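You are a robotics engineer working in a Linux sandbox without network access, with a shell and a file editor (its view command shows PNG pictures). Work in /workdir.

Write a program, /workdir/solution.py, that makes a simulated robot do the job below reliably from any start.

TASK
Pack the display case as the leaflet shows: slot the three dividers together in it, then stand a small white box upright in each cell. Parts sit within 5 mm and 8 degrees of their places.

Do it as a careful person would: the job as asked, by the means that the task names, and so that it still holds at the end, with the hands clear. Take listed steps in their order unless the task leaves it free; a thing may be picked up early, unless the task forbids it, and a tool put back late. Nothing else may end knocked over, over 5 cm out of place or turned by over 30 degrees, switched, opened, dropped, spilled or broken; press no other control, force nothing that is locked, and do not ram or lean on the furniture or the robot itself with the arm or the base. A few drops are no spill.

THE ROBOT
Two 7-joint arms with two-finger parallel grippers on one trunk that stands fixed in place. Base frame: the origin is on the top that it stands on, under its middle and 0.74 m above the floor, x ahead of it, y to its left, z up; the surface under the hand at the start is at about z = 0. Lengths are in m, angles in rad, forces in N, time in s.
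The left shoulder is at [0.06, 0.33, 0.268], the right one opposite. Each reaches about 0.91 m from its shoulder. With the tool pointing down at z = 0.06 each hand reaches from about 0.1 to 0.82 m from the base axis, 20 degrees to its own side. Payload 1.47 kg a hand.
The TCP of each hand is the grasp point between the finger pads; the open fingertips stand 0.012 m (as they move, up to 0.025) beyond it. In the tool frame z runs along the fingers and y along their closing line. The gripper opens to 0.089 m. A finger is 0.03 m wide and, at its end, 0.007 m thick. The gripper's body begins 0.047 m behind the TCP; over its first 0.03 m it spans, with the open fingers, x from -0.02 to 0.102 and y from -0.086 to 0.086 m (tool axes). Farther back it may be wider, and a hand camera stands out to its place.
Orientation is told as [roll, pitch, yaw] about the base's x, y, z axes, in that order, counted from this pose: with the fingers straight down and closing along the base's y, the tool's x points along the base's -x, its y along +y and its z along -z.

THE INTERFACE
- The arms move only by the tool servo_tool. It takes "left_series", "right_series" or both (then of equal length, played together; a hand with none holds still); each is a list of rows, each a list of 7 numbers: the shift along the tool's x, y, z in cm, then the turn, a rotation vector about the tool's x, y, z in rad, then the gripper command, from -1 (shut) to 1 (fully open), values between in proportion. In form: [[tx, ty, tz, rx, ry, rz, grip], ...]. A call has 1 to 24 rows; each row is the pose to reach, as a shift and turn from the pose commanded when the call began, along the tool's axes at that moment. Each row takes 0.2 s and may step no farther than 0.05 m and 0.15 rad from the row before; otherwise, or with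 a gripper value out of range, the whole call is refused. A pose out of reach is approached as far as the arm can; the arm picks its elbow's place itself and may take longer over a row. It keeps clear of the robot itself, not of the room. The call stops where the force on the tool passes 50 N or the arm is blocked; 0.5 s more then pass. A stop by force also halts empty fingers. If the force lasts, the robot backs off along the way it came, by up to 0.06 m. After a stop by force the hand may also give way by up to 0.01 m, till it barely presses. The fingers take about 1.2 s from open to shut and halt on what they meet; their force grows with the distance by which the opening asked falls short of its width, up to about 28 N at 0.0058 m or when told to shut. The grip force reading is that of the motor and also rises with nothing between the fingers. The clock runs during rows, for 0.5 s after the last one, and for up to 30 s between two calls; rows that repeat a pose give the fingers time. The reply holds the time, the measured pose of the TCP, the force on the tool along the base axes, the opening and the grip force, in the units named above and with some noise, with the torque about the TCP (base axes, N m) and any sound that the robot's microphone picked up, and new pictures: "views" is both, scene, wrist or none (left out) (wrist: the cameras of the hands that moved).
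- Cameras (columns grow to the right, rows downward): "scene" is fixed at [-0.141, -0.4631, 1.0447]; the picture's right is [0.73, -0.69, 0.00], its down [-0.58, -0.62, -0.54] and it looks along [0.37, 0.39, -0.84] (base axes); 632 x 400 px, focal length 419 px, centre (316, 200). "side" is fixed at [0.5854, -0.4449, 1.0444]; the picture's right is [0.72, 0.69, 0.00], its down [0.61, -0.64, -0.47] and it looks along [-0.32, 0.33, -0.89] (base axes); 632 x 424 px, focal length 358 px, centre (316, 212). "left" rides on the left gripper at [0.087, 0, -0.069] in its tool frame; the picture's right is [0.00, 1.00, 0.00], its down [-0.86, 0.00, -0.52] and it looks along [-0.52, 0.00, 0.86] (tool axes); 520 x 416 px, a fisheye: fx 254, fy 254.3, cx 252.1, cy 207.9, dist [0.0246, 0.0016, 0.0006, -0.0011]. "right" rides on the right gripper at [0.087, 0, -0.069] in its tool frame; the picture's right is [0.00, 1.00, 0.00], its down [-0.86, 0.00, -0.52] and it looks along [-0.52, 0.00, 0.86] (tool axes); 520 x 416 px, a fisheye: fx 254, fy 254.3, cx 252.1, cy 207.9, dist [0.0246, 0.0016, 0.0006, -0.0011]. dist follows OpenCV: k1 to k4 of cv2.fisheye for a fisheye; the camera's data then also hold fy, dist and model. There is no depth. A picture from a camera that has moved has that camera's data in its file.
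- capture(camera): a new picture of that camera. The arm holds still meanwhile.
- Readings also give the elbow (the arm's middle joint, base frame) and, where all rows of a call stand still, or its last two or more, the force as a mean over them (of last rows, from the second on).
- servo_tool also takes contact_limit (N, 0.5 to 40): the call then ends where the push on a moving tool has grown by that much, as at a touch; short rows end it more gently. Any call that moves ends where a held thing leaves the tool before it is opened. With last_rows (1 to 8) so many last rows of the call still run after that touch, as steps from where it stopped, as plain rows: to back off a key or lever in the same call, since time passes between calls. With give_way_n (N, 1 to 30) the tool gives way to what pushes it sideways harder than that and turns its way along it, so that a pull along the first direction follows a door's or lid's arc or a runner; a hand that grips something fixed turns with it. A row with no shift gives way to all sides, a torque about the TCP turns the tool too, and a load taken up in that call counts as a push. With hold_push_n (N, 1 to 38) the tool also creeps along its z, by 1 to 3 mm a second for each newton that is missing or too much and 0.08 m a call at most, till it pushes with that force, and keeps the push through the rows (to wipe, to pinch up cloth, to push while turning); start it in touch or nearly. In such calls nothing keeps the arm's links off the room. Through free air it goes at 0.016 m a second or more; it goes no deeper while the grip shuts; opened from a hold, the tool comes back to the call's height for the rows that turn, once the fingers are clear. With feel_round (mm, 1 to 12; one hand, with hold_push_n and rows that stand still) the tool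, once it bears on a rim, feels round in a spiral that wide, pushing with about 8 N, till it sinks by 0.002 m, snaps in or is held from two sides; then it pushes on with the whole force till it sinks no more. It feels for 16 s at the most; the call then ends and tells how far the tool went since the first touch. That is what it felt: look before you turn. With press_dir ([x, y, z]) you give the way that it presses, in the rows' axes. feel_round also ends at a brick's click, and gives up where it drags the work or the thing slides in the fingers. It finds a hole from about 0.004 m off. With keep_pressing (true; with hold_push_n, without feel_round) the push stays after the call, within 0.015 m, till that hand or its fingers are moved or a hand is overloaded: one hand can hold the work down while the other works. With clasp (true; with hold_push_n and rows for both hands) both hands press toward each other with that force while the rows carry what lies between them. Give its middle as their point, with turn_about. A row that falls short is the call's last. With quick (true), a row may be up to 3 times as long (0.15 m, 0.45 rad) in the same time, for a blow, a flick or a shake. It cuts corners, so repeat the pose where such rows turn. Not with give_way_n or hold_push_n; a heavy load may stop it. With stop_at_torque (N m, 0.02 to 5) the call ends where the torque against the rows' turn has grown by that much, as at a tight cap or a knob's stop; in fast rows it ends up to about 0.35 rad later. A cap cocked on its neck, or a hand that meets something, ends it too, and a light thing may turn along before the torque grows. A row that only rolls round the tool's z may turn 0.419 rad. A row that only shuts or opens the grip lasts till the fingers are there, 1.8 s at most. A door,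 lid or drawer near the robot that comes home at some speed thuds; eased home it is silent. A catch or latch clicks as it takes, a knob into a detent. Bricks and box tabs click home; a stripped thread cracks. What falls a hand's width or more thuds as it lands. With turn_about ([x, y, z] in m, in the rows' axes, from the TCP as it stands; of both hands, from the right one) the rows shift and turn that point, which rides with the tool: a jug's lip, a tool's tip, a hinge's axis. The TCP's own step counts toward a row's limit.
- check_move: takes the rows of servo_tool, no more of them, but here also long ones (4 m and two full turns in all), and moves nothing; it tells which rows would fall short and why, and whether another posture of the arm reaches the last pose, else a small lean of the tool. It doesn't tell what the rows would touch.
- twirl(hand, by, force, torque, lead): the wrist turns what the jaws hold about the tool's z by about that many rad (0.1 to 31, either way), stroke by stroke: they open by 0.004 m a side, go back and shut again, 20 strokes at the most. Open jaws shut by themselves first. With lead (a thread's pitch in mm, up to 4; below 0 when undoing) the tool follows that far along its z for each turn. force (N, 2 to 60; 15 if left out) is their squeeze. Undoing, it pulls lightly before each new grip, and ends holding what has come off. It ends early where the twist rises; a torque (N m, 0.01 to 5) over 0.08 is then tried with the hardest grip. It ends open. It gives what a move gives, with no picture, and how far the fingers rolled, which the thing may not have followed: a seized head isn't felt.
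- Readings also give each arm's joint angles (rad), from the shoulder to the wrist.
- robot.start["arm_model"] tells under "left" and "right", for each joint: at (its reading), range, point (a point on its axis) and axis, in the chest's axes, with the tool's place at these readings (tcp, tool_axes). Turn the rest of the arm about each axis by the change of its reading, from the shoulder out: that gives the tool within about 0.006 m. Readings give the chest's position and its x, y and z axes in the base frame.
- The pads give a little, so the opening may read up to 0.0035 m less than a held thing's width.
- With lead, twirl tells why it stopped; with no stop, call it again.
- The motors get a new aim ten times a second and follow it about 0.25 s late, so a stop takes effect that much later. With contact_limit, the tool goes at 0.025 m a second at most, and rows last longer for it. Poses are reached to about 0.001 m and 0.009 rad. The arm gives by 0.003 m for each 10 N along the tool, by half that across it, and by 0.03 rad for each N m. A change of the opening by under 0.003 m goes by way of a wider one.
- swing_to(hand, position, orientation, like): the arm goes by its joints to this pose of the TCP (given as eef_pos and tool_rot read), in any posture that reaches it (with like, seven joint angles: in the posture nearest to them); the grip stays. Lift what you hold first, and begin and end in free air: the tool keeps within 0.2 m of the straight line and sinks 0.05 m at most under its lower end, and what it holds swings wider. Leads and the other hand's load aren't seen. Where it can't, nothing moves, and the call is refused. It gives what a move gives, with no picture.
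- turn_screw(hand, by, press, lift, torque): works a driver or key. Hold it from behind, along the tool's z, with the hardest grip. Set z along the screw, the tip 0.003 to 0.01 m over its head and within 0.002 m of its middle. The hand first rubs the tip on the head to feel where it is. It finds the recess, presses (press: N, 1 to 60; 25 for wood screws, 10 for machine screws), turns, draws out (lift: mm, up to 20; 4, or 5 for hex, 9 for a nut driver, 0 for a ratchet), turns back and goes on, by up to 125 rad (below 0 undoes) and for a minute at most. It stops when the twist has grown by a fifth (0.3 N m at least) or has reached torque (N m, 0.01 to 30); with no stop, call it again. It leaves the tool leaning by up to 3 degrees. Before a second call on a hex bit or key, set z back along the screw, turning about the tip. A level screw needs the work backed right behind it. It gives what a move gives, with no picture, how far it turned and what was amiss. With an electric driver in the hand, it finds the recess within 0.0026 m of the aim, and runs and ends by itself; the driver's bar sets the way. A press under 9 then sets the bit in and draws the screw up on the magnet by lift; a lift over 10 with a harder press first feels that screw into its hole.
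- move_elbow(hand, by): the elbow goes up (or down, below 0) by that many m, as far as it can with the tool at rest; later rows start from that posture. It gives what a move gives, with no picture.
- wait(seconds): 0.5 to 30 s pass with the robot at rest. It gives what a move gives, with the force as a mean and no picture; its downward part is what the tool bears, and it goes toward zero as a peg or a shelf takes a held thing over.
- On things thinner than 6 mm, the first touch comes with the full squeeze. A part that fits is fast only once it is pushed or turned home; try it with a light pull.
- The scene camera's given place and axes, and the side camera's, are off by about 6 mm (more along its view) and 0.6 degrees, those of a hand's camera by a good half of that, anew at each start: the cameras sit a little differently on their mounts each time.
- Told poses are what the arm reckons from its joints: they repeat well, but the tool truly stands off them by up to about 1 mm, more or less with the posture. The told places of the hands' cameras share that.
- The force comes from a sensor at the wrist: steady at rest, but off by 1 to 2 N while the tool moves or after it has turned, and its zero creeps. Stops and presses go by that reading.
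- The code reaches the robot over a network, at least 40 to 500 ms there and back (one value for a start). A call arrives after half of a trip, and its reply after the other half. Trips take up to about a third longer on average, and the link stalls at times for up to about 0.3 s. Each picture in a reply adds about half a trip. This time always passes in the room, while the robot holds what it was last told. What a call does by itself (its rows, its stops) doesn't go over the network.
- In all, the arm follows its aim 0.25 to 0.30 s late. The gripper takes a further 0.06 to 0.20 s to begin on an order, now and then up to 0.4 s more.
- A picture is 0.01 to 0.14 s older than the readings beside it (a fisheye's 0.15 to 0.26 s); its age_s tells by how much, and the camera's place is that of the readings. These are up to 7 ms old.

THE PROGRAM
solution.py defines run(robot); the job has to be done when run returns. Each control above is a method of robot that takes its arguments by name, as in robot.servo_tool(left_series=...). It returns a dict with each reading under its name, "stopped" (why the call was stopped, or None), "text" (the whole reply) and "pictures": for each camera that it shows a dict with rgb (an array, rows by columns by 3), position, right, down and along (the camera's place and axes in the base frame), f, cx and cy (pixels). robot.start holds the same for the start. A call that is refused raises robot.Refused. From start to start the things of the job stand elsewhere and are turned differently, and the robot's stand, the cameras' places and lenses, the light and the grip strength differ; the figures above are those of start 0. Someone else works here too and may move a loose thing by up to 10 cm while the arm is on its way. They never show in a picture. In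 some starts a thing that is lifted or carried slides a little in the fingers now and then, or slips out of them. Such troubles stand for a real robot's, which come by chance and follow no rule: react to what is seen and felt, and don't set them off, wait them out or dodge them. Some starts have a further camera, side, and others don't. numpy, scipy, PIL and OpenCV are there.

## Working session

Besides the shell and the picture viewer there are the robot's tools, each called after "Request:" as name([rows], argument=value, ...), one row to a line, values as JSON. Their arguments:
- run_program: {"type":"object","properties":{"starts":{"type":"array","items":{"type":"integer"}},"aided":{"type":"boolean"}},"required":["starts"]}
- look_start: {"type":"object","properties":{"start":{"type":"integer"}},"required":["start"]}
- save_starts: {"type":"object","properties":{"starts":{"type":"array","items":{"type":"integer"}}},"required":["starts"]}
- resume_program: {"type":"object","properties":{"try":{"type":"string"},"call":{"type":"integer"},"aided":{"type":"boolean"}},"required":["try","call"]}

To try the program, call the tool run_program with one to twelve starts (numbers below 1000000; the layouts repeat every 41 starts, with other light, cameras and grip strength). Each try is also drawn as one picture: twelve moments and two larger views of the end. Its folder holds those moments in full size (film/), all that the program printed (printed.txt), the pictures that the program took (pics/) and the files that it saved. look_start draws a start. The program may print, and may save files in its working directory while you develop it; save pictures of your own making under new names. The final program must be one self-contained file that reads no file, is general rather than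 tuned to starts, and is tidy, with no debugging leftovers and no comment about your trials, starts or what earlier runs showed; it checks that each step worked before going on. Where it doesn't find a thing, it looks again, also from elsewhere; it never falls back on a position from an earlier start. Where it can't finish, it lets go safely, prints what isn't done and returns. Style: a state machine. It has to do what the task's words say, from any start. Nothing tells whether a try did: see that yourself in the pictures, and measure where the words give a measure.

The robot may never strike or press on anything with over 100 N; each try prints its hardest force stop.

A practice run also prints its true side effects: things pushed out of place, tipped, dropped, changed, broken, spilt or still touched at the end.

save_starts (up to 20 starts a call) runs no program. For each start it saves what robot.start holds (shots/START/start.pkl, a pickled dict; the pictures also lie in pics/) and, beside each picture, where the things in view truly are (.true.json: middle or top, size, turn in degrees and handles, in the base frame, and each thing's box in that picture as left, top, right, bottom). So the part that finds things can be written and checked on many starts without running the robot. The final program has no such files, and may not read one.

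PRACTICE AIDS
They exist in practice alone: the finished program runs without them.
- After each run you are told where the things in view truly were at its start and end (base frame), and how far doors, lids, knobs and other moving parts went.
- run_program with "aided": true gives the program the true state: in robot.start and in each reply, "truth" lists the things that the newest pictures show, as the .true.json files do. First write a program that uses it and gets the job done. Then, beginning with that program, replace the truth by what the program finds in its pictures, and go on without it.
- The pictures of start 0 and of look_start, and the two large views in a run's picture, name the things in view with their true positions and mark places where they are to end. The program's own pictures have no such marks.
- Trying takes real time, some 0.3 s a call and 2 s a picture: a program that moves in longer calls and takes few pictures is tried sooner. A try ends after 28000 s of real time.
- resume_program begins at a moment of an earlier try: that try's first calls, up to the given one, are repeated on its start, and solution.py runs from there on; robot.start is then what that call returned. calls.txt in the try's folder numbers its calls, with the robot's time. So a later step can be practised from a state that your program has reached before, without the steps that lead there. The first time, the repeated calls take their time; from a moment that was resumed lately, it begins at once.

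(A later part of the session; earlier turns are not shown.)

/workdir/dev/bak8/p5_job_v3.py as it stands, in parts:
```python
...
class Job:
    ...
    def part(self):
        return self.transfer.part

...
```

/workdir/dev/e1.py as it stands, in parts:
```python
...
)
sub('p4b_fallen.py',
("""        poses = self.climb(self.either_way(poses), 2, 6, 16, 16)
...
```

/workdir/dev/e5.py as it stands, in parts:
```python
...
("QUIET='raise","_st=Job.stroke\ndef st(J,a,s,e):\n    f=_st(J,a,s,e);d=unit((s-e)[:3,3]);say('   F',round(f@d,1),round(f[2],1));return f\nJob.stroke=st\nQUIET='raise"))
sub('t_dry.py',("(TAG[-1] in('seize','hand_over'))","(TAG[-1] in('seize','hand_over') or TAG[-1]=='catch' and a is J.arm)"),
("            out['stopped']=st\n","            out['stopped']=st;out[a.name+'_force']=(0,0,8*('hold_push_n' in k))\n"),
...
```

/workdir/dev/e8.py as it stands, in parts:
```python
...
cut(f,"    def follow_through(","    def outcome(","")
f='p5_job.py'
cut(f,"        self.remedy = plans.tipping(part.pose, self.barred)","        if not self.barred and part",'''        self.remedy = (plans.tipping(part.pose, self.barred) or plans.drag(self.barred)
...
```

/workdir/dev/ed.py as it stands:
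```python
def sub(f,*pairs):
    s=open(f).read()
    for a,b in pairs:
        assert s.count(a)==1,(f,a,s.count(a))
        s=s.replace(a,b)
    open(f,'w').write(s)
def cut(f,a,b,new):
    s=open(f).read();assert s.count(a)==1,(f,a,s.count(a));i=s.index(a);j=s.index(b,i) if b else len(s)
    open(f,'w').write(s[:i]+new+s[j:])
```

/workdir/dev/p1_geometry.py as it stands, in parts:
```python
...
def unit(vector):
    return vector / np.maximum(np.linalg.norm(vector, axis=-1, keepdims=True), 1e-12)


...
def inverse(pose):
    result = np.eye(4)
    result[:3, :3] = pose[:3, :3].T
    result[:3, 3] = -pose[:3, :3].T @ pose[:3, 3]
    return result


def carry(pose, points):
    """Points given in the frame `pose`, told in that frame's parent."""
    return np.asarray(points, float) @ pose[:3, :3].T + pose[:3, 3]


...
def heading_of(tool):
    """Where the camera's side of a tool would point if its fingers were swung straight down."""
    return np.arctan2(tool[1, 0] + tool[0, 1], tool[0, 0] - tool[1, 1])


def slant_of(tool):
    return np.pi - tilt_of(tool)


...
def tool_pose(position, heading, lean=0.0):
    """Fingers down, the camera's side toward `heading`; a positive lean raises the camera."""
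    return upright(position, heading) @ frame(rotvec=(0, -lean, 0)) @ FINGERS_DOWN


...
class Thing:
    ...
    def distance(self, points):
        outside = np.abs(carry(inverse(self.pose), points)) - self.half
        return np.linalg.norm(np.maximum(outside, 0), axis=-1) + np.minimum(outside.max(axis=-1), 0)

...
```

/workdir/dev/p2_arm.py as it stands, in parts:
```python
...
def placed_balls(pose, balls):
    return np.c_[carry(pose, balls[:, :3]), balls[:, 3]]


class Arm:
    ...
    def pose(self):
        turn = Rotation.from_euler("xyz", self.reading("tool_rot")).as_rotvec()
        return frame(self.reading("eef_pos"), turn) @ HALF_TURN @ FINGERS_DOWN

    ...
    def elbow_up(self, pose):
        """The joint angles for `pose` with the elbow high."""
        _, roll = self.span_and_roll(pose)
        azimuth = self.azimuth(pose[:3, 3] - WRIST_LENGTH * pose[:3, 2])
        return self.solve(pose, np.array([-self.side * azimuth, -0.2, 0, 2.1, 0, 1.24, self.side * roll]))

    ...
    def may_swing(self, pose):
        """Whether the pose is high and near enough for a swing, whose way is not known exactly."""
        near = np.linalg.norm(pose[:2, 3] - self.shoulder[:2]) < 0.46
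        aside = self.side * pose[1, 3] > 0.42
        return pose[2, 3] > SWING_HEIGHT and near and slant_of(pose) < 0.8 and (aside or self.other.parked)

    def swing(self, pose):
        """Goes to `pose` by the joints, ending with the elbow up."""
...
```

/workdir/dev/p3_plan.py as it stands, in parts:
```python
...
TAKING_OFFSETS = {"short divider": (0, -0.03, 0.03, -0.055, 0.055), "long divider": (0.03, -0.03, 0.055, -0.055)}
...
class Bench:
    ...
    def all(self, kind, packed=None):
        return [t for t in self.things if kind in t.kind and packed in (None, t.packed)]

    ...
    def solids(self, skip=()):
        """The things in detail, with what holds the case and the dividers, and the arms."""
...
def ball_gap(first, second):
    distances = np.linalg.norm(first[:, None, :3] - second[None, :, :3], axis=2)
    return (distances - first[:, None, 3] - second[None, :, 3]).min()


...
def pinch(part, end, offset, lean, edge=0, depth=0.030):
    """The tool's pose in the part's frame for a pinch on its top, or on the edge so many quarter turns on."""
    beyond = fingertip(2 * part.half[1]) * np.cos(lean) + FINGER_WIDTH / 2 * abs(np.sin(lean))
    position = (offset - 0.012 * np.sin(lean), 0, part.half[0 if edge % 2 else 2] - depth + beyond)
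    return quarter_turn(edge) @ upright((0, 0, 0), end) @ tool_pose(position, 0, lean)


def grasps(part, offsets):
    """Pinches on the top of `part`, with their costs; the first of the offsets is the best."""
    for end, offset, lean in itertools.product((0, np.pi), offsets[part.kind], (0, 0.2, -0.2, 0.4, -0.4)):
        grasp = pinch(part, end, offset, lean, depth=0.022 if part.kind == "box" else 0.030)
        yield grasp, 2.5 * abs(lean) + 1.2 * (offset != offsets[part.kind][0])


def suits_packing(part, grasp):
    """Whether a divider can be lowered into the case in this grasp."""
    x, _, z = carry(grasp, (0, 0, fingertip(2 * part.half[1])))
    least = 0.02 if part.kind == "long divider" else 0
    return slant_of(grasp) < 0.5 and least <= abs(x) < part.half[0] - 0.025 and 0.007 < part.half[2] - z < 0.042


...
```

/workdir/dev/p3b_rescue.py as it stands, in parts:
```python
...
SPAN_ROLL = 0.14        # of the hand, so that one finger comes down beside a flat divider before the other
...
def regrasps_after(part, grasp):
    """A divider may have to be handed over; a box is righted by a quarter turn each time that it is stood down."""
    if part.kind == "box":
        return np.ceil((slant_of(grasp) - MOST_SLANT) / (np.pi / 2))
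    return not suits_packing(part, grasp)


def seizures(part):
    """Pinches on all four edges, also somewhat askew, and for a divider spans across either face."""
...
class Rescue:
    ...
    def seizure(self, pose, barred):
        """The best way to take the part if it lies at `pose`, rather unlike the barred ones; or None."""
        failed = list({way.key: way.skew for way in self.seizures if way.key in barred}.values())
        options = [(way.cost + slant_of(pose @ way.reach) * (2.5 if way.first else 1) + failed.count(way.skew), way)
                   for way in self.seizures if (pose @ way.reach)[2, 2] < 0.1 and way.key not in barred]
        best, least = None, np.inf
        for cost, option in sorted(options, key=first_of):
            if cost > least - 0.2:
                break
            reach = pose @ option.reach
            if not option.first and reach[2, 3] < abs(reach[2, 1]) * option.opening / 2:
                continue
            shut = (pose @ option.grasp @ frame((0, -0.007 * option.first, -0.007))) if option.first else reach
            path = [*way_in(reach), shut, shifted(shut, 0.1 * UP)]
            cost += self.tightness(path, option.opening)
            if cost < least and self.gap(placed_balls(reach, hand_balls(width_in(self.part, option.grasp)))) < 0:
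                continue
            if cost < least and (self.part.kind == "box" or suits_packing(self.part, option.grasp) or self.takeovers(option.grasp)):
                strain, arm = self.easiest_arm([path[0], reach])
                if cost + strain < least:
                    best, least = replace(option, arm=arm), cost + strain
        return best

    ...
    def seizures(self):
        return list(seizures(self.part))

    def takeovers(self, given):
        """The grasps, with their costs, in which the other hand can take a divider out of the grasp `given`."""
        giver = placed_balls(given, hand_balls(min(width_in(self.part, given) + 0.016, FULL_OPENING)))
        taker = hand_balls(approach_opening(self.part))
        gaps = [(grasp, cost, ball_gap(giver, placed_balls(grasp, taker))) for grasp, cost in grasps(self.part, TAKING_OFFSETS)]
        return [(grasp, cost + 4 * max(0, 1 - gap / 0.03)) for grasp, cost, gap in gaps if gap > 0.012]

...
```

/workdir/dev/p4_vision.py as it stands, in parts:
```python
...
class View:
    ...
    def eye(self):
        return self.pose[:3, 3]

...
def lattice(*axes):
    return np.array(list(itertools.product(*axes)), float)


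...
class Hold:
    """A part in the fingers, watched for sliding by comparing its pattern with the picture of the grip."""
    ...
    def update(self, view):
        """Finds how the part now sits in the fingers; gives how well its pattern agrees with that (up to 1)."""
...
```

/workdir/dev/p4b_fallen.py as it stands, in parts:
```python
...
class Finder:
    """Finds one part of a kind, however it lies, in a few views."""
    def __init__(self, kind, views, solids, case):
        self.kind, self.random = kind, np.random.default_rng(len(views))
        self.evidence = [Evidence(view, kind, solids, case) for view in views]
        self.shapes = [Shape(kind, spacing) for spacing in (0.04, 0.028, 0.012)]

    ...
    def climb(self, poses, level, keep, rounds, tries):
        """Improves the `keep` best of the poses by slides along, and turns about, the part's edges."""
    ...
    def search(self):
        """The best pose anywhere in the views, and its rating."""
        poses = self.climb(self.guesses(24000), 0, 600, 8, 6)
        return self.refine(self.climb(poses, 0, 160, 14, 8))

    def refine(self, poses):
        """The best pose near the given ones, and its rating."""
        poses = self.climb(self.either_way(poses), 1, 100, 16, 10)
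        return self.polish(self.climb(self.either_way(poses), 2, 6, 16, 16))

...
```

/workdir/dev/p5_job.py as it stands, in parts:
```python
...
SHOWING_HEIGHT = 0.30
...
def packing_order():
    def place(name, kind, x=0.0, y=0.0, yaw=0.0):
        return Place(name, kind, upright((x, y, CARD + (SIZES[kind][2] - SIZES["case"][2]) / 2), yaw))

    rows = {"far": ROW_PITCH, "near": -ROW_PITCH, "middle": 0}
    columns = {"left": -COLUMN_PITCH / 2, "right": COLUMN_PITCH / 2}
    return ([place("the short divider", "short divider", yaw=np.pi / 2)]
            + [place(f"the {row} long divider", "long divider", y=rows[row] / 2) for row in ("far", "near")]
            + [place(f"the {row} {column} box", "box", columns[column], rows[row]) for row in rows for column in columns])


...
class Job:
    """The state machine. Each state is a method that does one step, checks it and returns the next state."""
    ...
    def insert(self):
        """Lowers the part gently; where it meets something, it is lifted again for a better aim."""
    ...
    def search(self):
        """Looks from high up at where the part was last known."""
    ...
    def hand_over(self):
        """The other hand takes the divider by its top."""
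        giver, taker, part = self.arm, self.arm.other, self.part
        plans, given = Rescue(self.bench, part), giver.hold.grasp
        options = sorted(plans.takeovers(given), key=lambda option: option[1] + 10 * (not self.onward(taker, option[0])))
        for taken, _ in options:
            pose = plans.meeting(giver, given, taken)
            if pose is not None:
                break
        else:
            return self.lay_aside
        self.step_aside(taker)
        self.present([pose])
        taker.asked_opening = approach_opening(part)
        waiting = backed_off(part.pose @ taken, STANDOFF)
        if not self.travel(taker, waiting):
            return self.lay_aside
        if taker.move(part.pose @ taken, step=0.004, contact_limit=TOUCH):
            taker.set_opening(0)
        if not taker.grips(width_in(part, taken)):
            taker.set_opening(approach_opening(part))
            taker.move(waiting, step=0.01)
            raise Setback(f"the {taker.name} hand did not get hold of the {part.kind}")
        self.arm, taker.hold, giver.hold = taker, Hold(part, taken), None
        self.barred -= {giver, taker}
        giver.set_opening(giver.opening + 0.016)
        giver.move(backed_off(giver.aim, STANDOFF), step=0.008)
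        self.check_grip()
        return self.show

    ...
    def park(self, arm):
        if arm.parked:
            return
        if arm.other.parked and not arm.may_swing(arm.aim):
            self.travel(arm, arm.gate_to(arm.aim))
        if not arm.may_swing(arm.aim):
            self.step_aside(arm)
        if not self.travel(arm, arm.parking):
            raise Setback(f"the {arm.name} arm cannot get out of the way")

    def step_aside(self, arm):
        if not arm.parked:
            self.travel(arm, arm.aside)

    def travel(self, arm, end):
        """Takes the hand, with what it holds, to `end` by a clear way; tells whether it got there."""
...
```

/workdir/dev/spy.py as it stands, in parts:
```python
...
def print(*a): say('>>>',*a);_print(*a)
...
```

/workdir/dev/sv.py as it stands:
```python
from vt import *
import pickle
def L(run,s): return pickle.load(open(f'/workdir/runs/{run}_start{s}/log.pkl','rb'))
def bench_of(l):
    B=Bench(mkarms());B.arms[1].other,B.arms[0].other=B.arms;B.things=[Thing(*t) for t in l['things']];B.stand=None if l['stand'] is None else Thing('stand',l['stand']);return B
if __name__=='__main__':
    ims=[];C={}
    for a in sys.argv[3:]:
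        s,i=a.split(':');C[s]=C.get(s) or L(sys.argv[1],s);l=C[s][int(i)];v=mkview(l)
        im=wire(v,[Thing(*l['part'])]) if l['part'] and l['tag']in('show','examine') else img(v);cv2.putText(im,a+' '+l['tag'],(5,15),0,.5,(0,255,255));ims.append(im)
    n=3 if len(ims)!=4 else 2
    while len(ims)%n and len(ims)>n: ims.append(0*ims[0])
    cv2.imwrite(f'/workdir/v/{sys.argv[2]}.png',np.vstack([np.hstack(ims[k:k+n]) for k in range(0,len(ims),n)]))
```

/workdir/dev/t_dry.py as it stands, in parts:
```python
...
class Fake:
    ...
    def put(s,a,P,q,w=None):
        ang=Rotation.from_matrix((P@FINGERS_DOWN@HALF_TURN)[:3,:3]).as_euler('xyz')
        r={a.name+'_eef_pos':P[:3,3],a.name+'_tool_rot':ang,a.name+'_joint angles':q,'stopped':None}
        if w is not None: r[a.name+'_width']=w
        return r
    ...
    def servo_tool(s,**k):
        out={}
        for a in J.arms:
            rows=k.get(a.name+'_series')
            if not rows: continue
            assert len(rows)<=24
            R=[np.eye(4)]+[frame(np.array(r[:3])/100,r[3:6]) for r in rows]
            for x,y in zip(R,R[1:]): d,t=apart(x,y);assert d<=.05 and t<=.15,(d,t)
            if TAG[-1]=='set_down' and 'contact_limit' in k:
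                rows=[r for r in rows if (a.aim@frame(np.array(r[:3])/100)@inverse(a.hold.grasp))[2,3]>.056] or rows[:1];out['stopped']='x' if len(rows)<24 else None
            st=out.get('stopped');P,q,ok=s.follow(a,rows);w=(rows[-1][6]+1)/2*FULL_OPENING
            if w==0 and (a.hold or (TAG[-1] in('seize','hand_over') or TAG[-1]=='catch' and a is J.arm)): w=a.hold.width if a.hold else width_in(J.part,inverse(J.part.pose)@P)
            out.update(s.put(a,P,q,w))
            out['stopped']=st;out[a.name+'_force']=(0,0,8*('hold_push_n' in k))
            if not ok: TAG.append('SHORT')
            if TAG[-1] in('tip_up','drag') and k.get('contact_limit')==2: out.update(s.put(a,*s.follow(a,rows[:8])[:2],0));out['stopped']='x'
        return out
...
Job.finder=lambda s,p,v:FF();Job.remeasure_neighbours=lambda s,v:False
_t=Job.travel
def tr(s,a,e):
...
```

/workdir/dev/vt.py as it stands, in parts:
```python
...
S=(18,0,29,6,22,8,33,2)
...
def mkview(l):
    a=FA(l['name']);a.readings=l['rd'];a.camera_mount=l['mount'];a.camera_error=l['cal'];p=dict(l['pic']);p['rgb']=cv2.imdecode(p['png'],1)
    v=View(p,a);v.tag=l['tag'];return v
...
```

```bash
cd /workdir/dev; cat > t_n1.py <<'EOF'
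# offline hand-overs for many grasps: does each end with the giver parked and a way to the case?
src=open('t_dry.py').read();exec(src[:src.index('_t=Job.travel')])
from sv import L
Lg=L('038','138');part_of=int(sys.argv[1]);rng=np.random.default_rng(part_of);t0=time.time();N=0;bad=0
def trial(kind,side,grasp,verbose=False):
    global J,TAG
    TAG=[''];F=Fake();J=Job(F);l=Lg[91]
    J.bench.things=[Thing(*t) for t in l['things']];J.bench.stand=Thing('stand',l['stand']);J.place=J.places[2 if kind[0]=='l' else 0]
    if kind[0]=='s': J.bench.things=[t for t in J.bench.things if not t.packed or t.kind=='case']
    for a in J.arms: a.readings.update(F.put(a,a.parking,a.elbow_up(a.parking)));a.aim=a.parking
    a=J.arm=J.arms[side];P=tool_pose((.33,.1*a.side,.3),.5*a.side);J.part=Thing(kind,P@inverse(grasp),astray=True);J.bench.things.append(J.part)
    a.hold=Hold(J.part,grasp);a.readings.update(F.put(a,P,a.elbow_up(P),a.hold.width));a.aim=P;a.asked_opening=0
    st=J.show
    try:
        for _ in range(9):
            TAG.append(st.__name__)
            if st in(J.align,J.lay_aside): break
            st=st()
    except Setback as e: TAG.append(str(e))
    return TAG
if __name__=='__main__':
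  while time.time()-t0<float(sys.argv[2]):
    kind=('short divider','long divider')[rng.integers(2)];S=[w for w in seizures(Thing(kind,np.eye(4))) if w.skew in(.25,SPAN_ROLL)][::2]
    k=rng.choice(len(S),p=(p:=np.exp(-np.array([w.cost-2*(not w.first)*regrasps_after(Thing(kind,np.eye(4)),w.grasp)-1.6*abs(w.first) for w in S])*2))/p.sum());side=int(rng.integers(2))
    T=trial(kind,side,S[k].grasp);N+=1
    if T[-1]!='align' or T.count('.')<2*T.count('show'): bad+=T[-1]!='align';print(kind[0],side,k,(S[k].grasp[:3,3]*1e3).round(),' '.join(T).replace('hand_over','H').replace('show','S')[-60:])
  print(N,bad)
EOF
export OMP_NUM_THREADS=1; (python t_n1.py 0 300 > /tmp/n0.txt 2>&1 &); python t_n1.py 1 300 > /tmp/n1.txt 2>&1; sleep 20; tail -n 16 /tmp/n0.txt /tmp/n1.txt
```

```text
==> /tmp/n0.txt <==
s 0 28 [-18.   0.  42.]  S . . H lay_aside
l 1 12 [ 6.  0. 42.]  S . . H lay_aside
l 1 150 [-90.   0. -38.] . bring the right arm finds no way to carry the long divider
s 0 154 [-50.  -0. -38.] . bring the left arm finds no way to carry the short divider
l 0 53 [-10.   0.  38.]  S . . H lay_aside
s 0 135 [ 66.   0. -42.]  S . . H S level the right arm cannot get out of the way
s 1 23 [-66.   0.  42.]  S . . H lay_aside
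l 0 0 [10.  0. 38.]  S . . H lay_aside
l 1 24 [14.  0. 42.]  S . . H lay_aside
s 0 13 [-34.   0.  42.]  S . . H lay_aside
l 0 207 [-50.  -0. -38.]  . bring the left arm finds no way to carry the long divider
l 0 77 [-14.   0.  42.]  S . . H lay_aside
l 0 59 [10. -0. 38.]  S . . H lay_aside
l 0 0 [10.  0. 38.]  S . . H lay_aside
s 0 148 [ 10.   0. -38.]  S . . H S level . bring align
216 15

==> /tmp/n1.txt <==
s 1 62 [-42.   0.  42.]  S . . H lay_aside
l 0 147 [-30.   0. -38.]  S . . H S level the right arm cannot get out of the way
l 1 53 [-10.   0.  38.]  S . . H lay_aside
l 0 0 [10.  0. 38.]  S . . H lay_aside
s 0 13 [-34.   0.  42.]  S . . H lay_aside
l 1 151 [-110.    0.  -38.] . bring the right arm finds no way to carry the long divider
l 0 148 [-50.   0. -38.]  S . . H S level . bring align
l 0 37 [22.  0. 42.]  S . . H lay_aside
s 1 63 [-62.   0.  42.]  S . . H lay_aside
s 0 113 [-30.   0. -38.]  S . . H S level the right arm cannot get out of the way
s 1 148 [ 10.   0. -38.]  S . . H S level the left arm cannot get out of the way
l 0 38 [42.  0. 42.]  S . . H lay_aside
s 0 64 [18. -0. 42.]  S . . H lay_aside
l 1 12 [ 6.  0. 42.]  S . . H lay_aside
l 0 30 [-6.  0. 42.]  S . . H lay_aside
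142 15
```

```bash
cd /workdir/dev; grep -n "def takeovers" -A10 p3b_rescue.py; grep -n "def suits_packing" -A6 p*.py | grep -v _v; grep -n "^def grasps" -A12 p3_plan.py; grep -n "^def pinch" -A9 p3_plan.py; cat > t_n2.py <<'EOF'
import sys;cases=sys.argv[1:];sys.argv=['',0,0]
exec(open('t_n1.py').read())
_t=Job.travel
def tr(s,a,e):
    q0,P=a.joints,a.aim;r=_t(s,a,e)
    if not r and TAG[-1]!='.' and not getattr(s,'told',0)>1:
        s.told=getattr(s,'told',0)+1;print('  ',TAG[-1],a.name,P[:3,3],'h%.1f s%.1f'%(heading_of(P),slant_of(P)),q0.round(1),'up',(lambda q:q is not None and q.round(1))(a.elbow_up(P)),'->',e[:3,3])
    return r
Job.travel=tr
for c in cases:
    k,side,i=c.split(':');kind={'s':'short divider','l':'long divider'}[k];S=[w for w in seizures(Thing(kind,np.eye(4))) if w.skew in(.25,SPAN_ROLL)][::2]
    print(c,' '.join(trial(kind,int(side),S[int(i)].grasp))[:70])
EOF
OMP_NUM_THREADS=1 python t_n2.py s:0:135 l:0:147 s:1:148 l:1:150 s:0:154
```

```text
178:    def takeovers(self, given):
179-        """The grasps, with their costs, in which the other hand can take a divider out of the grasp `given`."""
180-        giver = placed_balls(given, hand_balls(min(width_in(self.part, given) + 0.016, FULL_OPENING)))
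181-        taker = hand_balls(approach_opening(self.part))
182-        gaps = [(grasp, cost, ball_gap(giver, placed_balls(grasp, taker))) for grasp, cost in grasps(self.part, TAKING_OFFSETS)]
183-        return [(grasp, cost + 4 * max(0, 1 - gap / 0.03)) for grasp, cost, gap in gaps if gap > 0.012]
184-
185-    def meeting(self, giver, given, taken):
186-        """The pose in mid-air at which both arms best reach their grasps on the part, or None."""
187-        wrists = [backed_off(grasp, WRIST_LENGTH)[:3, 3] for grasp in (given, taken)]
188-        left = giver.side * unit(wrists[0] - wrists[1])
p3_plan.py:225:def suits_packing(part, grasp):
p3_plan.py-226-    """Whether a divider can be lowered into the case in this grasp."""
p3_plan.py-227-    x, _, z = carry(grasp, (0, 0, fingertip(2 * part.half[1])))
p3_plan.py-228-    least = 0.02 if part.kind == "long divider" else 0
p3_plan.py-229-    return slant_of(grasp) < 0.5 and least <= abs(x) < part.half[0] - 0.025 and 0.007 < part.half[2] - z < 0.042
p3_plan.py-230-
p3_plan.py-231-
218:def grasps(part, offsets):
219-    """Pinches on the top of `part`, with their costs; the first of the offsets is the best."""
220-    for end, offset, lean in itertools.product((0, np.pi), offsets[part.kind], (0, 0.2, -0.2, 0.4, -0.4)):
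221-        grasp = pinch(part, end, offset, lean, depth=0.022 if part.kind == "box" else 0.030)
222-        yield grasp, 2.5 * abs(lean) + 1.2 * (offset != offsets[part.kind][0])
223-
224-
225-def suits_packing(part, grasp):
226-    """Whether a divider can be lowered into the case in this grasp."""
227-    x, _, z = carry(grasp, (0, 0, fingertip(2 * part.half[1])))
228-    least = 0.02 if part.kind == "long divider" else 0
229-    return slant_of(grasp) < 0.5 and least <= abs(x) < part.half[0] - 0.025 and 0.007 < part.half[2] - z < 0.042
230-
211:def pinch(part, end, offset, lean, edge=0, depth=0.030):
212-    """The tool's pose in the part's frame for a pinch on its top, or on the edge so many quarter turns on."""
213-    beyond = fingertip(2 * part.half[1]) * np.cos(lean) + FINGER_WIDTH / 2 * abs(np.sin(lean))
214-    position = (offset - 0.012 * np.sin(lean), 0, part.half[0 if edge % 2 else 2] - depth + beyond)
215-    return quarter_turn(edge) @ upright((0, 0, 0), end) @ tool_pose(position, 0, lean)
216-
217-
218-def grasps(part, offsets):
219-    """Pinches on the top of `part`, with their costs; the first of the offsets is the best."""
220-    for end, offset, lean in itertools.product((0, np.pi), offsets[part.kind], (0, 0.2, -0.2, 0.4, -0.4)):
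0 0
   show right [ 0.35 -0.12  0.33] h2.0 s1.3 [ 1.4 -0.6 -1.4  2.5 -2.  -0.8  0.3] up [ 0.4 -0.8 -0.3  2.8  1.3  1.1 -2.6] -> [ 0.36 -0.46  0.43]
   show right [ 0.35 -0.12  0.33] h2.0 s1.3 [ 1.4 -0.6 -1.4  2.5 -2.  -0.8  0.3] up [ 0.4 -0.8 -0.3  2.8  1.3  1.1 -2.6] -> [ 0.41 -0.03  0.42]
s:0:135  show . . hand_over show level the right arm cannot get out of the way
   show right [ 0.32 -0.12  0.38] h2.3 s1.7 [-0.8  0.1  0.7  2.5 -1.7 -1.7 -0.2] up [ 0.2 -0.6 -0.4  2.7  1.4  1.6 -2.9] -> [ 0.36 -0.46  0.43]
   show right [ 0.32 -0.12  0.38] h2.3 s1.7 [-0.8  0.1  0.7  2.5 -1.7 -1.7 -0.2] up [ 0.2 -0.6 -0.4  2.7  1.4  1.6 -2.9] -> [ 0.41 -0.03  0.42]
l:0:147  show . . hand_over show level the right arm cannot get out of the way
   show left [0.33 0.12 0.38] h-2.2 s1.6 [ 1.6 -0.6 -1.6  2.5 -1.9 -1.1  0.1] up [ 0.3 -0.6 -0.4  2.8  1.4  1.5 -2.7] -> [0.36 0.46 0.43]
   show left [0.33 0.12 0.38] h-2.2 s1.6 [ 1.6 -0.6 -1.6  2.5 -1.9 -1.1  0.1] up [ 0.3 -0.6 -0.4  2.8  1.4  1.5 -2.7] -> [0.41 0.03 0.42]
s:1:148  show . . hand_over show level the left arm cannot get out of the way
   show right [-0.19 -0.71  0.42] h-2.1 s0.0 [-2.2 -0.  -0.   1.5 -0.   1.6 -0. ] up [-2.2 -0.  -0.   1.5 -0.   1.6 -0. ] -> [ 0.41 -0.03  0.42]
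   show left [0.36 0.46 0.43] h0.4 s0.0 [ 0.5 -0.6 -0.6  1.9 -0.3  1.8  0.4] up [-0.4 -0.4  0.   1.9 -0.   1.7 -0. ] -> [0.41 0.03 0.42]
l:1:150  show . . hand_over show . . level . bring the right arm finds no way 
   show right [ 0.36 -0.46  0.43] h-0.4 s0.0 [ 0.6 -0.6 -0.6  1.9 -0.4  1.8  0.4] up [-0.4 -0.4 -0.   1.9 -0.   1.7 -0. ] -> [ 0.41 -0.03  0.42]
   show right [ 0.36 -0.46  0.43] h-0.4 s0.0 [ 0.6 -0.6 -0.6  1.9 -0.4  1.8  0.4] up [-0.4 -0.4 -0.   1.9 -0.   1.7 -0. ] -> [ 0.33 -0.07  0.42]
s:0:154  show . . hand_over show . . level . bring the left arm finds no way t
```

```bash
cd /workdir/dev; grep -n "^SWING_HEIGHT\|^HAND_FLOOR\|^TAKING_OFF" p[1-4]*.py; sed -n 223,235p p2_arm.py; cat > /tmp/e.py <<'EOF'
import sys; sys.path.insert(0,'/workdir/dev')
from ed import *
sub('p3b_rescue.py',
('''        gaps = [(grasp, cost, ball_gap(giver, placed_balls(grasp, taker))) for grasp, cost in grasps(self.part, TAKING_OFFSETS)]
''','''        by_an_end = [(pinch(self.part, end, 0, 0, edge), 20) for end in (0, np.pi) for edge in (1, 3)]
        gaps = [(grasp, cost, ball_gap(giver, placed_balls(grasp, taker)))
                for grasp, cost in (*grasps(self.part, TAKING_OFFSETS), *by_an_end)]
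'''),
('''            if cost < least and (self.part.kind == "box" or suits_packing(self.part, option.grasp) or self.takeovers(option.grasp)):
''','''            if cost < least and self.part.kind != "box" and not suits_packing(self.part, option.grasp):
                cost += 0.15 * min((cost for _, cost in self.takeovers(option.grasp)), default=np.inf)
            if cost < least:
'''))
sub('p5_job.py',
('''        """The other hand takes the divider by its top."""''','''        """The other hand takes the divider by its top, or by an end if there is no room at the top."""'''),
('''            self.step_aside(arm)
        if not self.travel(arm, arm.parking):
''','''            self.step_aside(arm)
        tangled = not arm.may_swing(arm.aim)
        if tangled and not arm.hold and arm.aim[2, 3] > SHOWING_HEIGHT - 0.03:
            self.step_aside(arm.other)
            arm.swing(arm.aside)
        if not self.travel(arm, arm.parking):
'''))
sub('p4b_fallen.py',
('''        self.kind, self.random = kind, np.random.default_rng(len(views))''','''        self.kind, self.solids, self.random = kind, solids, np.random.default_rng(len(views))'''),
('''        return self.refine(self.climb(poses, 0, 160, 14, 8))
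''','''        pose, rating = self.refine(self.climb(poses, 0, 160, 14, 8))
        return pose, rating - 0.15 * (not self.may_rest(pose))

    def may_rest(self, pose):
        """Whether the part would be borne all round its middle at `pose`, and cut through nothing but dividers."""
        half = self.shapes[0].half
        local = lattice(*[np.linspace(-size, size, 2 + int(size / 0.003)) for size in half])
        points = carry(pose, local)
        gaps = np.min([points[:, 2]] + [solid.distance(points) for solid in self.solids], axis=0)
        ways = unit(lattice((-3, -1, 1, 3), (-3, -1, 1, 3), [0]))
        reach = ((points[gaps < 0.008] - pose[:3, 3]) @ ways.T).max(axis=0, initial=-1)

        def in_core(places, sizes):
            return np.all(np.abs(places) < np.maximum(sizes - 0.008, 0.003), axis=1)

        core = points[in_core(local, half)]
        return reach.min() > -0.02 and not any(in_core(carry(inverse(solid.pose), core), solid.half).any()
                                               for solid in self.solids if solid.kind in ("wall", "box"))
'''))
EOF
python /tmp/e.py; cat > t_m3.py <<'EOF'
from sv import *
import re,glob
# plausibility of the poses that examine measured (taken from the next logged picture's part, or searched anew)
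t0=time.time()
for a in sys.argv[1:]:
    r,s,ids=a.split(':');Lg=L(r,s);o=[]
    for i in map(int,ids.split(',')):
        l=Lg[i];B=bench_of(l);V=[mkview(m) for m in Lg[i-3:i+1]];F=Finder(l['part'][0],V,B.solids(),B.case);P,x=F.search();o.append(f'{i}:{x:.2f}{"" if F.may_rest(P) else "!"}')
    print(r,s,*o,flush=True)
EOF
export OMP_NUM_THREADS=1; python t_m3.py 038:127:40,47,54,61,80,87,94,101 038:129:28,35,42,49,56 038:138:82,89 036:143:38 > /tmp/n0.txt 2>&1 & python t_m3.py 038:148:27,51,60,64 037:148:41,48,62 035:130:27 036:145:65,76,102 038:147:111,118 038:145:40 038:124:109; wait; cat /tmp/n0.txt
```

```text
p2_arm.py:4:SWING_HEIGHT = 0.37
p2_arm.py:5:HAND_FLOOR = 0.19       # the lowest that any part of an empty hand travels
p3_plan.py:9:TAKING_OFFSETS = {"short divider": (0, -0.03, 0.03, -0.055, 0.055), "long divider": (0.03, -0.03, 0.055, -0.055)}
    def swing(self, pose):
        """Goes to `pose` by the joints, ending with the elbow up."""
        angles = Rotation.from_matrix((pose @ FINGERS_DOWN @ HALF_TURN)[:3, :3]).as_euler("xyz")
        joints = self.elbow_up(pose)
        if joints is None:
            return False
        try:
            reply = self.robot.swing_to(hand=self.name, position=pose[:3, 3].tolist(),
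                                        orientation=angles.tolist(), like=joints.tolist())
        except self.robot.Refused:
            return False
        return self.note(reply, pose)

038 148 27:0.24 51:0.39 60:0.77 64:0.78
037 148 41:0.85 48:0.70 62:0.74
035 130 27:0.49
036 145 65:1.16 76:1.10 102:1.04
038 147 111:0.54 118:0.56
038 145 40:0.55
038 124 109:0.70
038 127 40:0.40 47:0.38 54:0.37 61:0.39 80:0.41 87:0.37 94:0.40 101:0.39
038 129 28:0.82 35:0.81 42:0.82 49:0.81 56:0.78
038 138 82:0.60 89:0.38
036 143 38:0.41
```

```bash
cd /workdir/dev; wc -l p*.py; cat build.sh; grep -n "may_rest\|self.solids" p*.py; ls /workdir/runs | tail -3
```

```text
   189 p1_geometry.py
   253 p2_arm.py
   236 p3_plan.py
   281 p3b_rescue.py
   520 p4_vision.py
   203 p4b_fallen.py
   847 p5_job.py
   445 p5_job_v3.py
   470 p5_job_v4.py
    18 probe.py
  3462 total
cd /workdir/dev; cat p1_geometry.py p2_arm.py p3_plan.py p3b_rescue.py p4_vision.py p4b_fallen.py p5_job.py $@ > ../solution.py; python -m py_compile ../solution.py && wc -l ../solution.py
p3_plan.py:91:        rooms = np.min([thing.distance(skins).min(axis=1) for thing in (*self.solids([part]), self.case)], axis=0)
p4b_fallen.py:115:        self.kind, self.solids, self.random = kind, solids, np.random.default_rng(len(views))
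p4b_fallen.py:165:        return pose, rating - 0.15 * (not self.may_rest(pose))
p4b_fallen.py:167:    def may_rest(self, pose):
p4b_fallen.py:172:        gaps = np.min([points[:, 2]] + [solid.distance(points) for solid in self.solids], axis=0)
p4b_fallen.py:181:                                               for solid in self.solids if solid.kind in ("wall", "box"))
038_start148
038_start150
038_start157
```

```bash
cd /workdir/dev; for f in p1_geometry p2_arm p3_plan p3b_rescue p4_vision p4b_fallen p5_job; do echo "== $f"; diff bak8/$f.py $f.py | head -400; done | head -500
```

```text
== p1_geometry
== p2_arm
== p3_plan
== p3b_rescue
4c4
< SPAN_ROLL = 0.1         # of the hand, so that one finger comes down beside a flat divider before the other
---
> SPAN_ROLL = 0.14        # of the hand, so that one finger comes down beside a flat divider before the other
22a23
>     skew: float = 0     # the angle between the two poses
26c27
<     @property
---
>     @functools.cached_property
51c52,53
<                 yield Seizure(grasp, grasp @ turned_about((0, 0, 0.012), (skew, 0, 0)), opening, cost + 2.5 * abs(skew))
---
>                 reach = grasp @ turned_about((0, 0, 0.012), (skew, 0, 0))
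>                 yield Seizure(grasp, reach, opening, cost + 2.5 * abs(skew), abs(skew))
59c61
<                           2.6 + 20 * abs(offset) + 2 * abs(lean), first)
---
>                           2.6 + 20 * abs(offset) + 2 * abs(lean), SPAN_ROLL, first)
150,152c152,155
<         """The best way to take the part if it lies at `pose`, or None."""
<         options = [(option.cost + slant_of(pose @ option.reach) * (2.5 if option.first else 1), option)
<                    for option in self.seizures if (pose @ option.reach)[2, 2] < 0.1 and option.key not in barred]
---
>         """The best way to take the part if it lies at `pose`, rather unlike the barred ones; or None."""
>         failed = list({way.key: way.skew for way in self.seizures if way.key in barred}.values())
>         options = [(way.cost + slant_of(pose @ way.reach) * (2.5 if way.first else 1) + failed.count(way.skew), way)
>                    for way in self.seizures if (pose @ way.reach)[2, 2] < 0.1 and way.key not in barred]
165c168,170
<             if cost < least and (self.part.kind == "box" or suits_packing(self.part, option.grasp) or self.takeovers(option.grasp)):
---
>             if cost < least and self.part.kind != "box" and not suits_packing(self.part, option.grasp):
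>                 cost += 0.15 * min((cost for _, cost in self.takeovers(option.grasp)), default=np.inf)
>             if cost < least:
179c184,186
<         gaps = [(grasp, cost, ball_gap(giver, placed_balls(grasp, taker))) for grasp, cost in grasps(self.part, TAKING_OFFSETS)]
---
>         by_an_end = [(pinch(self.part, end, 0, 0, edge), 20) for end in (0, np.pi) for edge in (1, 3)]
>         gaps = [(grasp, cost, ball_gap(giver, placed_balls(grasp, taker)))
>                 for grasp, cost in (*grasps(self.part, TAKING_OFFSETS), *by_an_end)]
== p4_vision
332,334c332,334
<             lower_corner = -z + 0.005 if thing.kind == "long divider" else 0.005
<             corner = (s * x, 0, z if s * eye[0] < x else lower_corner)
<             marks.append(Mark(card_end, np.array(corner), np.array([0, -s, 0]), 0.010))
---
>             corners = [(x, z), (x, 0.005), (x - TAB * (thing.kind == "short divider"), 0.005 - z)]
>             out, up = max(corners, key=lambda corner: (corner[0] - s * eye[0]) / (eye[2] - corner[1]))
>             marks.append(Mark(card_end, np.array([s * out, 0, up]), np.array([0, -s, 0]), 0.010))
== p4b_fallen
115c115
<         self.kind, self.random = kind, np.random.default_rng(len(views))
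---
>         self.kind, self.solids, self.random = kind, solids, np.random.default_rng(len(views))
164c164,181
<         return self.refine(self.climb(poses, 0, 160, 14, 8))
---
>         pose, rating = self.refine(self.climb(poses, 0, 160, 14, 8))
>         return pose, rating - 0.15 * (not self.may_rest(pose))
> 
>     def may_rest(self, pose):
>         """Whether the part would be borne all round its middle at `pose`, and cut through nothing but dividers."""
>         half = self.shapes[0].half
>         local = lattice(*[np.linspace(-size, size, 2 + int(size / 0.003)) for size in half])
>         points = carry(pose, local)
>         gaps = np.min([points[:, 2]] + [solid.distance(points) for solid in self.solids], axis=0)
>         ways = unit(lattice((-3, -1, 1, 3), (-3, -1, 1, 3), [0]))
>         reach = ((points[gaps < 0.008] - pose[:3, 3]) @ ways.T).max(axis=0, initial=-1)
> 
>         def in_core(places, sizes):
>             return np.all(np.abs(places) < np.maximum(sizes - 0.008, 0.003), axis=1)
> 
>         core = points[in_core(local, half)]
>         return reach.min() > -0.02 and not any(in_core(carry(inverse(solid.pose), core), solid.half).any()
>                                                for solid in self.solids if solid.kind in ("wall", "box"))
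== p5_job
60c60
<         # How far short it stops if it is too far toward its +x, +y, -x or -y.
---
>         # How far short it stops if it is too far toward its +x, +y, -x or -y, and if it is off in two of these ways.
63c63,66
<             self.ledges = np.where((np.abs(beyond) > np.array(SIZES["case"]) / 2).any(axis=1), 0.077, 0.088)
---
>             outside = (np.abs(beyond) > np.array(SIZES["case"]) / 2).any(axis=1)
>             self.ledges, self.corner = np.where(outside, 0.077, 0.088), 0.077
>         elif place.kind == "long divider":
>             self.ledges, self.corner = np.tile((0.077, 0.044), 2), 0.088
65c68
<             self.ledges = np.array([0.078, 0.042, 0.078, 0.042])
---
>             self.ledges, self.corner = np.tile((0.045, 0.033), 2), 0.077
69c72,73
<         return ((np.c_[off, -off] > 0.0012) * self.ledges).max(axis=1)
---
>         too_far = np.c_[off, -off] > 0.0012
>         return np.maximum((too_far * self.ledges).max(axis=1), (too_far.sum(axis=1) > 1) * self.corner)
256c260
<         if shortfall < 0.03:
---
>         if shortfall < min(self.aiming.ledges.min() - 0.009, 0.033):
263c267,268
<         if self.misses == MOST_MISSES:
---
>         may_hang_askew = self.part.kind != "box" and arm.hold.slide.any()
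>         if self.misses >= (3 if may_hang_askew else MOST_MISSES):
274,283c279,281
<         arm, part, goal = self.arm, self.part, self.transfer.goal
<         touch = goal @ frame((0, 0.0035, 0)) @ self.transfer.grasp
<         tips = carry(touch, lattice((-FINGER_WIDTH / 2, FINGER_WIDTH / 2), [0], [fingertip(0)]))
<         touch = shifted(touch, (goal[2, 3] + part.half[2] - tips[:, 2].min()) * UP)
<         above = shifted(touch, (max(0, part.middle[2] - goal[2, 3]) + 0.008) * UP)
<         arm.move(at_height(arm.aim, above[2, 3] + 0.004), step=0.01)
<         arm.set_opening(0)
<         if arm.opening < 0.001:
<             arm.move(above, shifted(touch, -0.007 * UP), step=0.002, contact_limit=INSERTION_FORCE)
<         excess = arm.pose[2, 3] - touch[2, 3]
---
>         part, excess = self.part, self.feel_top(finger=1)
>         if excess < -0.003:
>             excess = self.feel_top(finger=-1)
286c284
<         part.pose, part.packed, part.astray, self.place.part = goal, True, False, part
---
>         part.pose, part.packed, part.astray, self.place.part = self.transfer.goal, True, False, part
289c287
<         arm.withdraw()
---
>         self.arm.withdraw()
419c417
<         self.arm.set_opening(0)
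---
>         self.arm.set_opening(width_in(part, way.grasp) - 0.017)     # if they miss, the fingers catch nothing else
421a420,427
>         return self.ease_up if way.skew > SPAN_ROLL else self.lift_out
> 
>     def ease_up(self):
>         """A part that is pinched askew while it rests on something only turns into line as the fingers rise."""
>         arm, before = self.arm, np.inf
>         while not arm.holds and arm.hold.width < arm.opening < before - 0.0004:
>             before = arm.opening
>             arm.move(shifted(arm.aim, 0.018 * UP), step=0.003, contact_limit=15)
501c507
<         """The other hand takes the divider by its top."""
---
>         """The other hand takes the divider by its top, or by an end if there is no room at the top."""
585a592,595
>         tangled = not arm.may_swing(arm.aim)
>         if tangled and not arm.hold and arm.aim[2, 3] > SHOWING_HEIGHT - 0.03:
>             self.step_aside(arm.other)
>             arm.swing(arm.aside)
651,652c661,662
<         arm.move(backed_off(arm.aim, -0.005), step=0.001, contact_limit=2)
<         arm.move(backed_off(arm.aim, 0.0004))
---
>         arm.move(backed_off(arm.aim, -0.009), step=0.0008, contact_limit=2)
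>         arm.move(backed_off(arm.aim, 0.0006))
728a739,751
> 
>     def feel_top(self, finger):
>         """Presses on the part in its place with one of the shut fingers; gives how much too high its top is."""
>         arm, part, goal = self.arm, self.part, self.transfer.goal
>         touch = goal @ frame((0, finger * FINGER_THICKNESS / 2, 0)) @ self.transfer.grasp
>         tips = carry(touch, lattice((-FINGER_WIDTH / 2, FINGER_WIDTH / 2), [0], [fingertip(0)]))
>         touch = shifted(touch, (goal[2, 3] + part.half[2] - tips[:, 2].min()) * UP)
>         above = shifted(touch, (max(0, part.middle[2] - goal[2, 3]) + 0.008) * UP)
>         arm.move(at_height(arm.aim, above[2, 3] + 0.004), step=0.01)
>         arm.set_opening(0)
>         if arm.opening < 0.001:
>             arm.move(above, shifted(touch, -0.007 * UP), step=0.002, contact_limit=INSERTION_FORCE)
>         return arm.pose[2, 3] - touch[2, 3]
```

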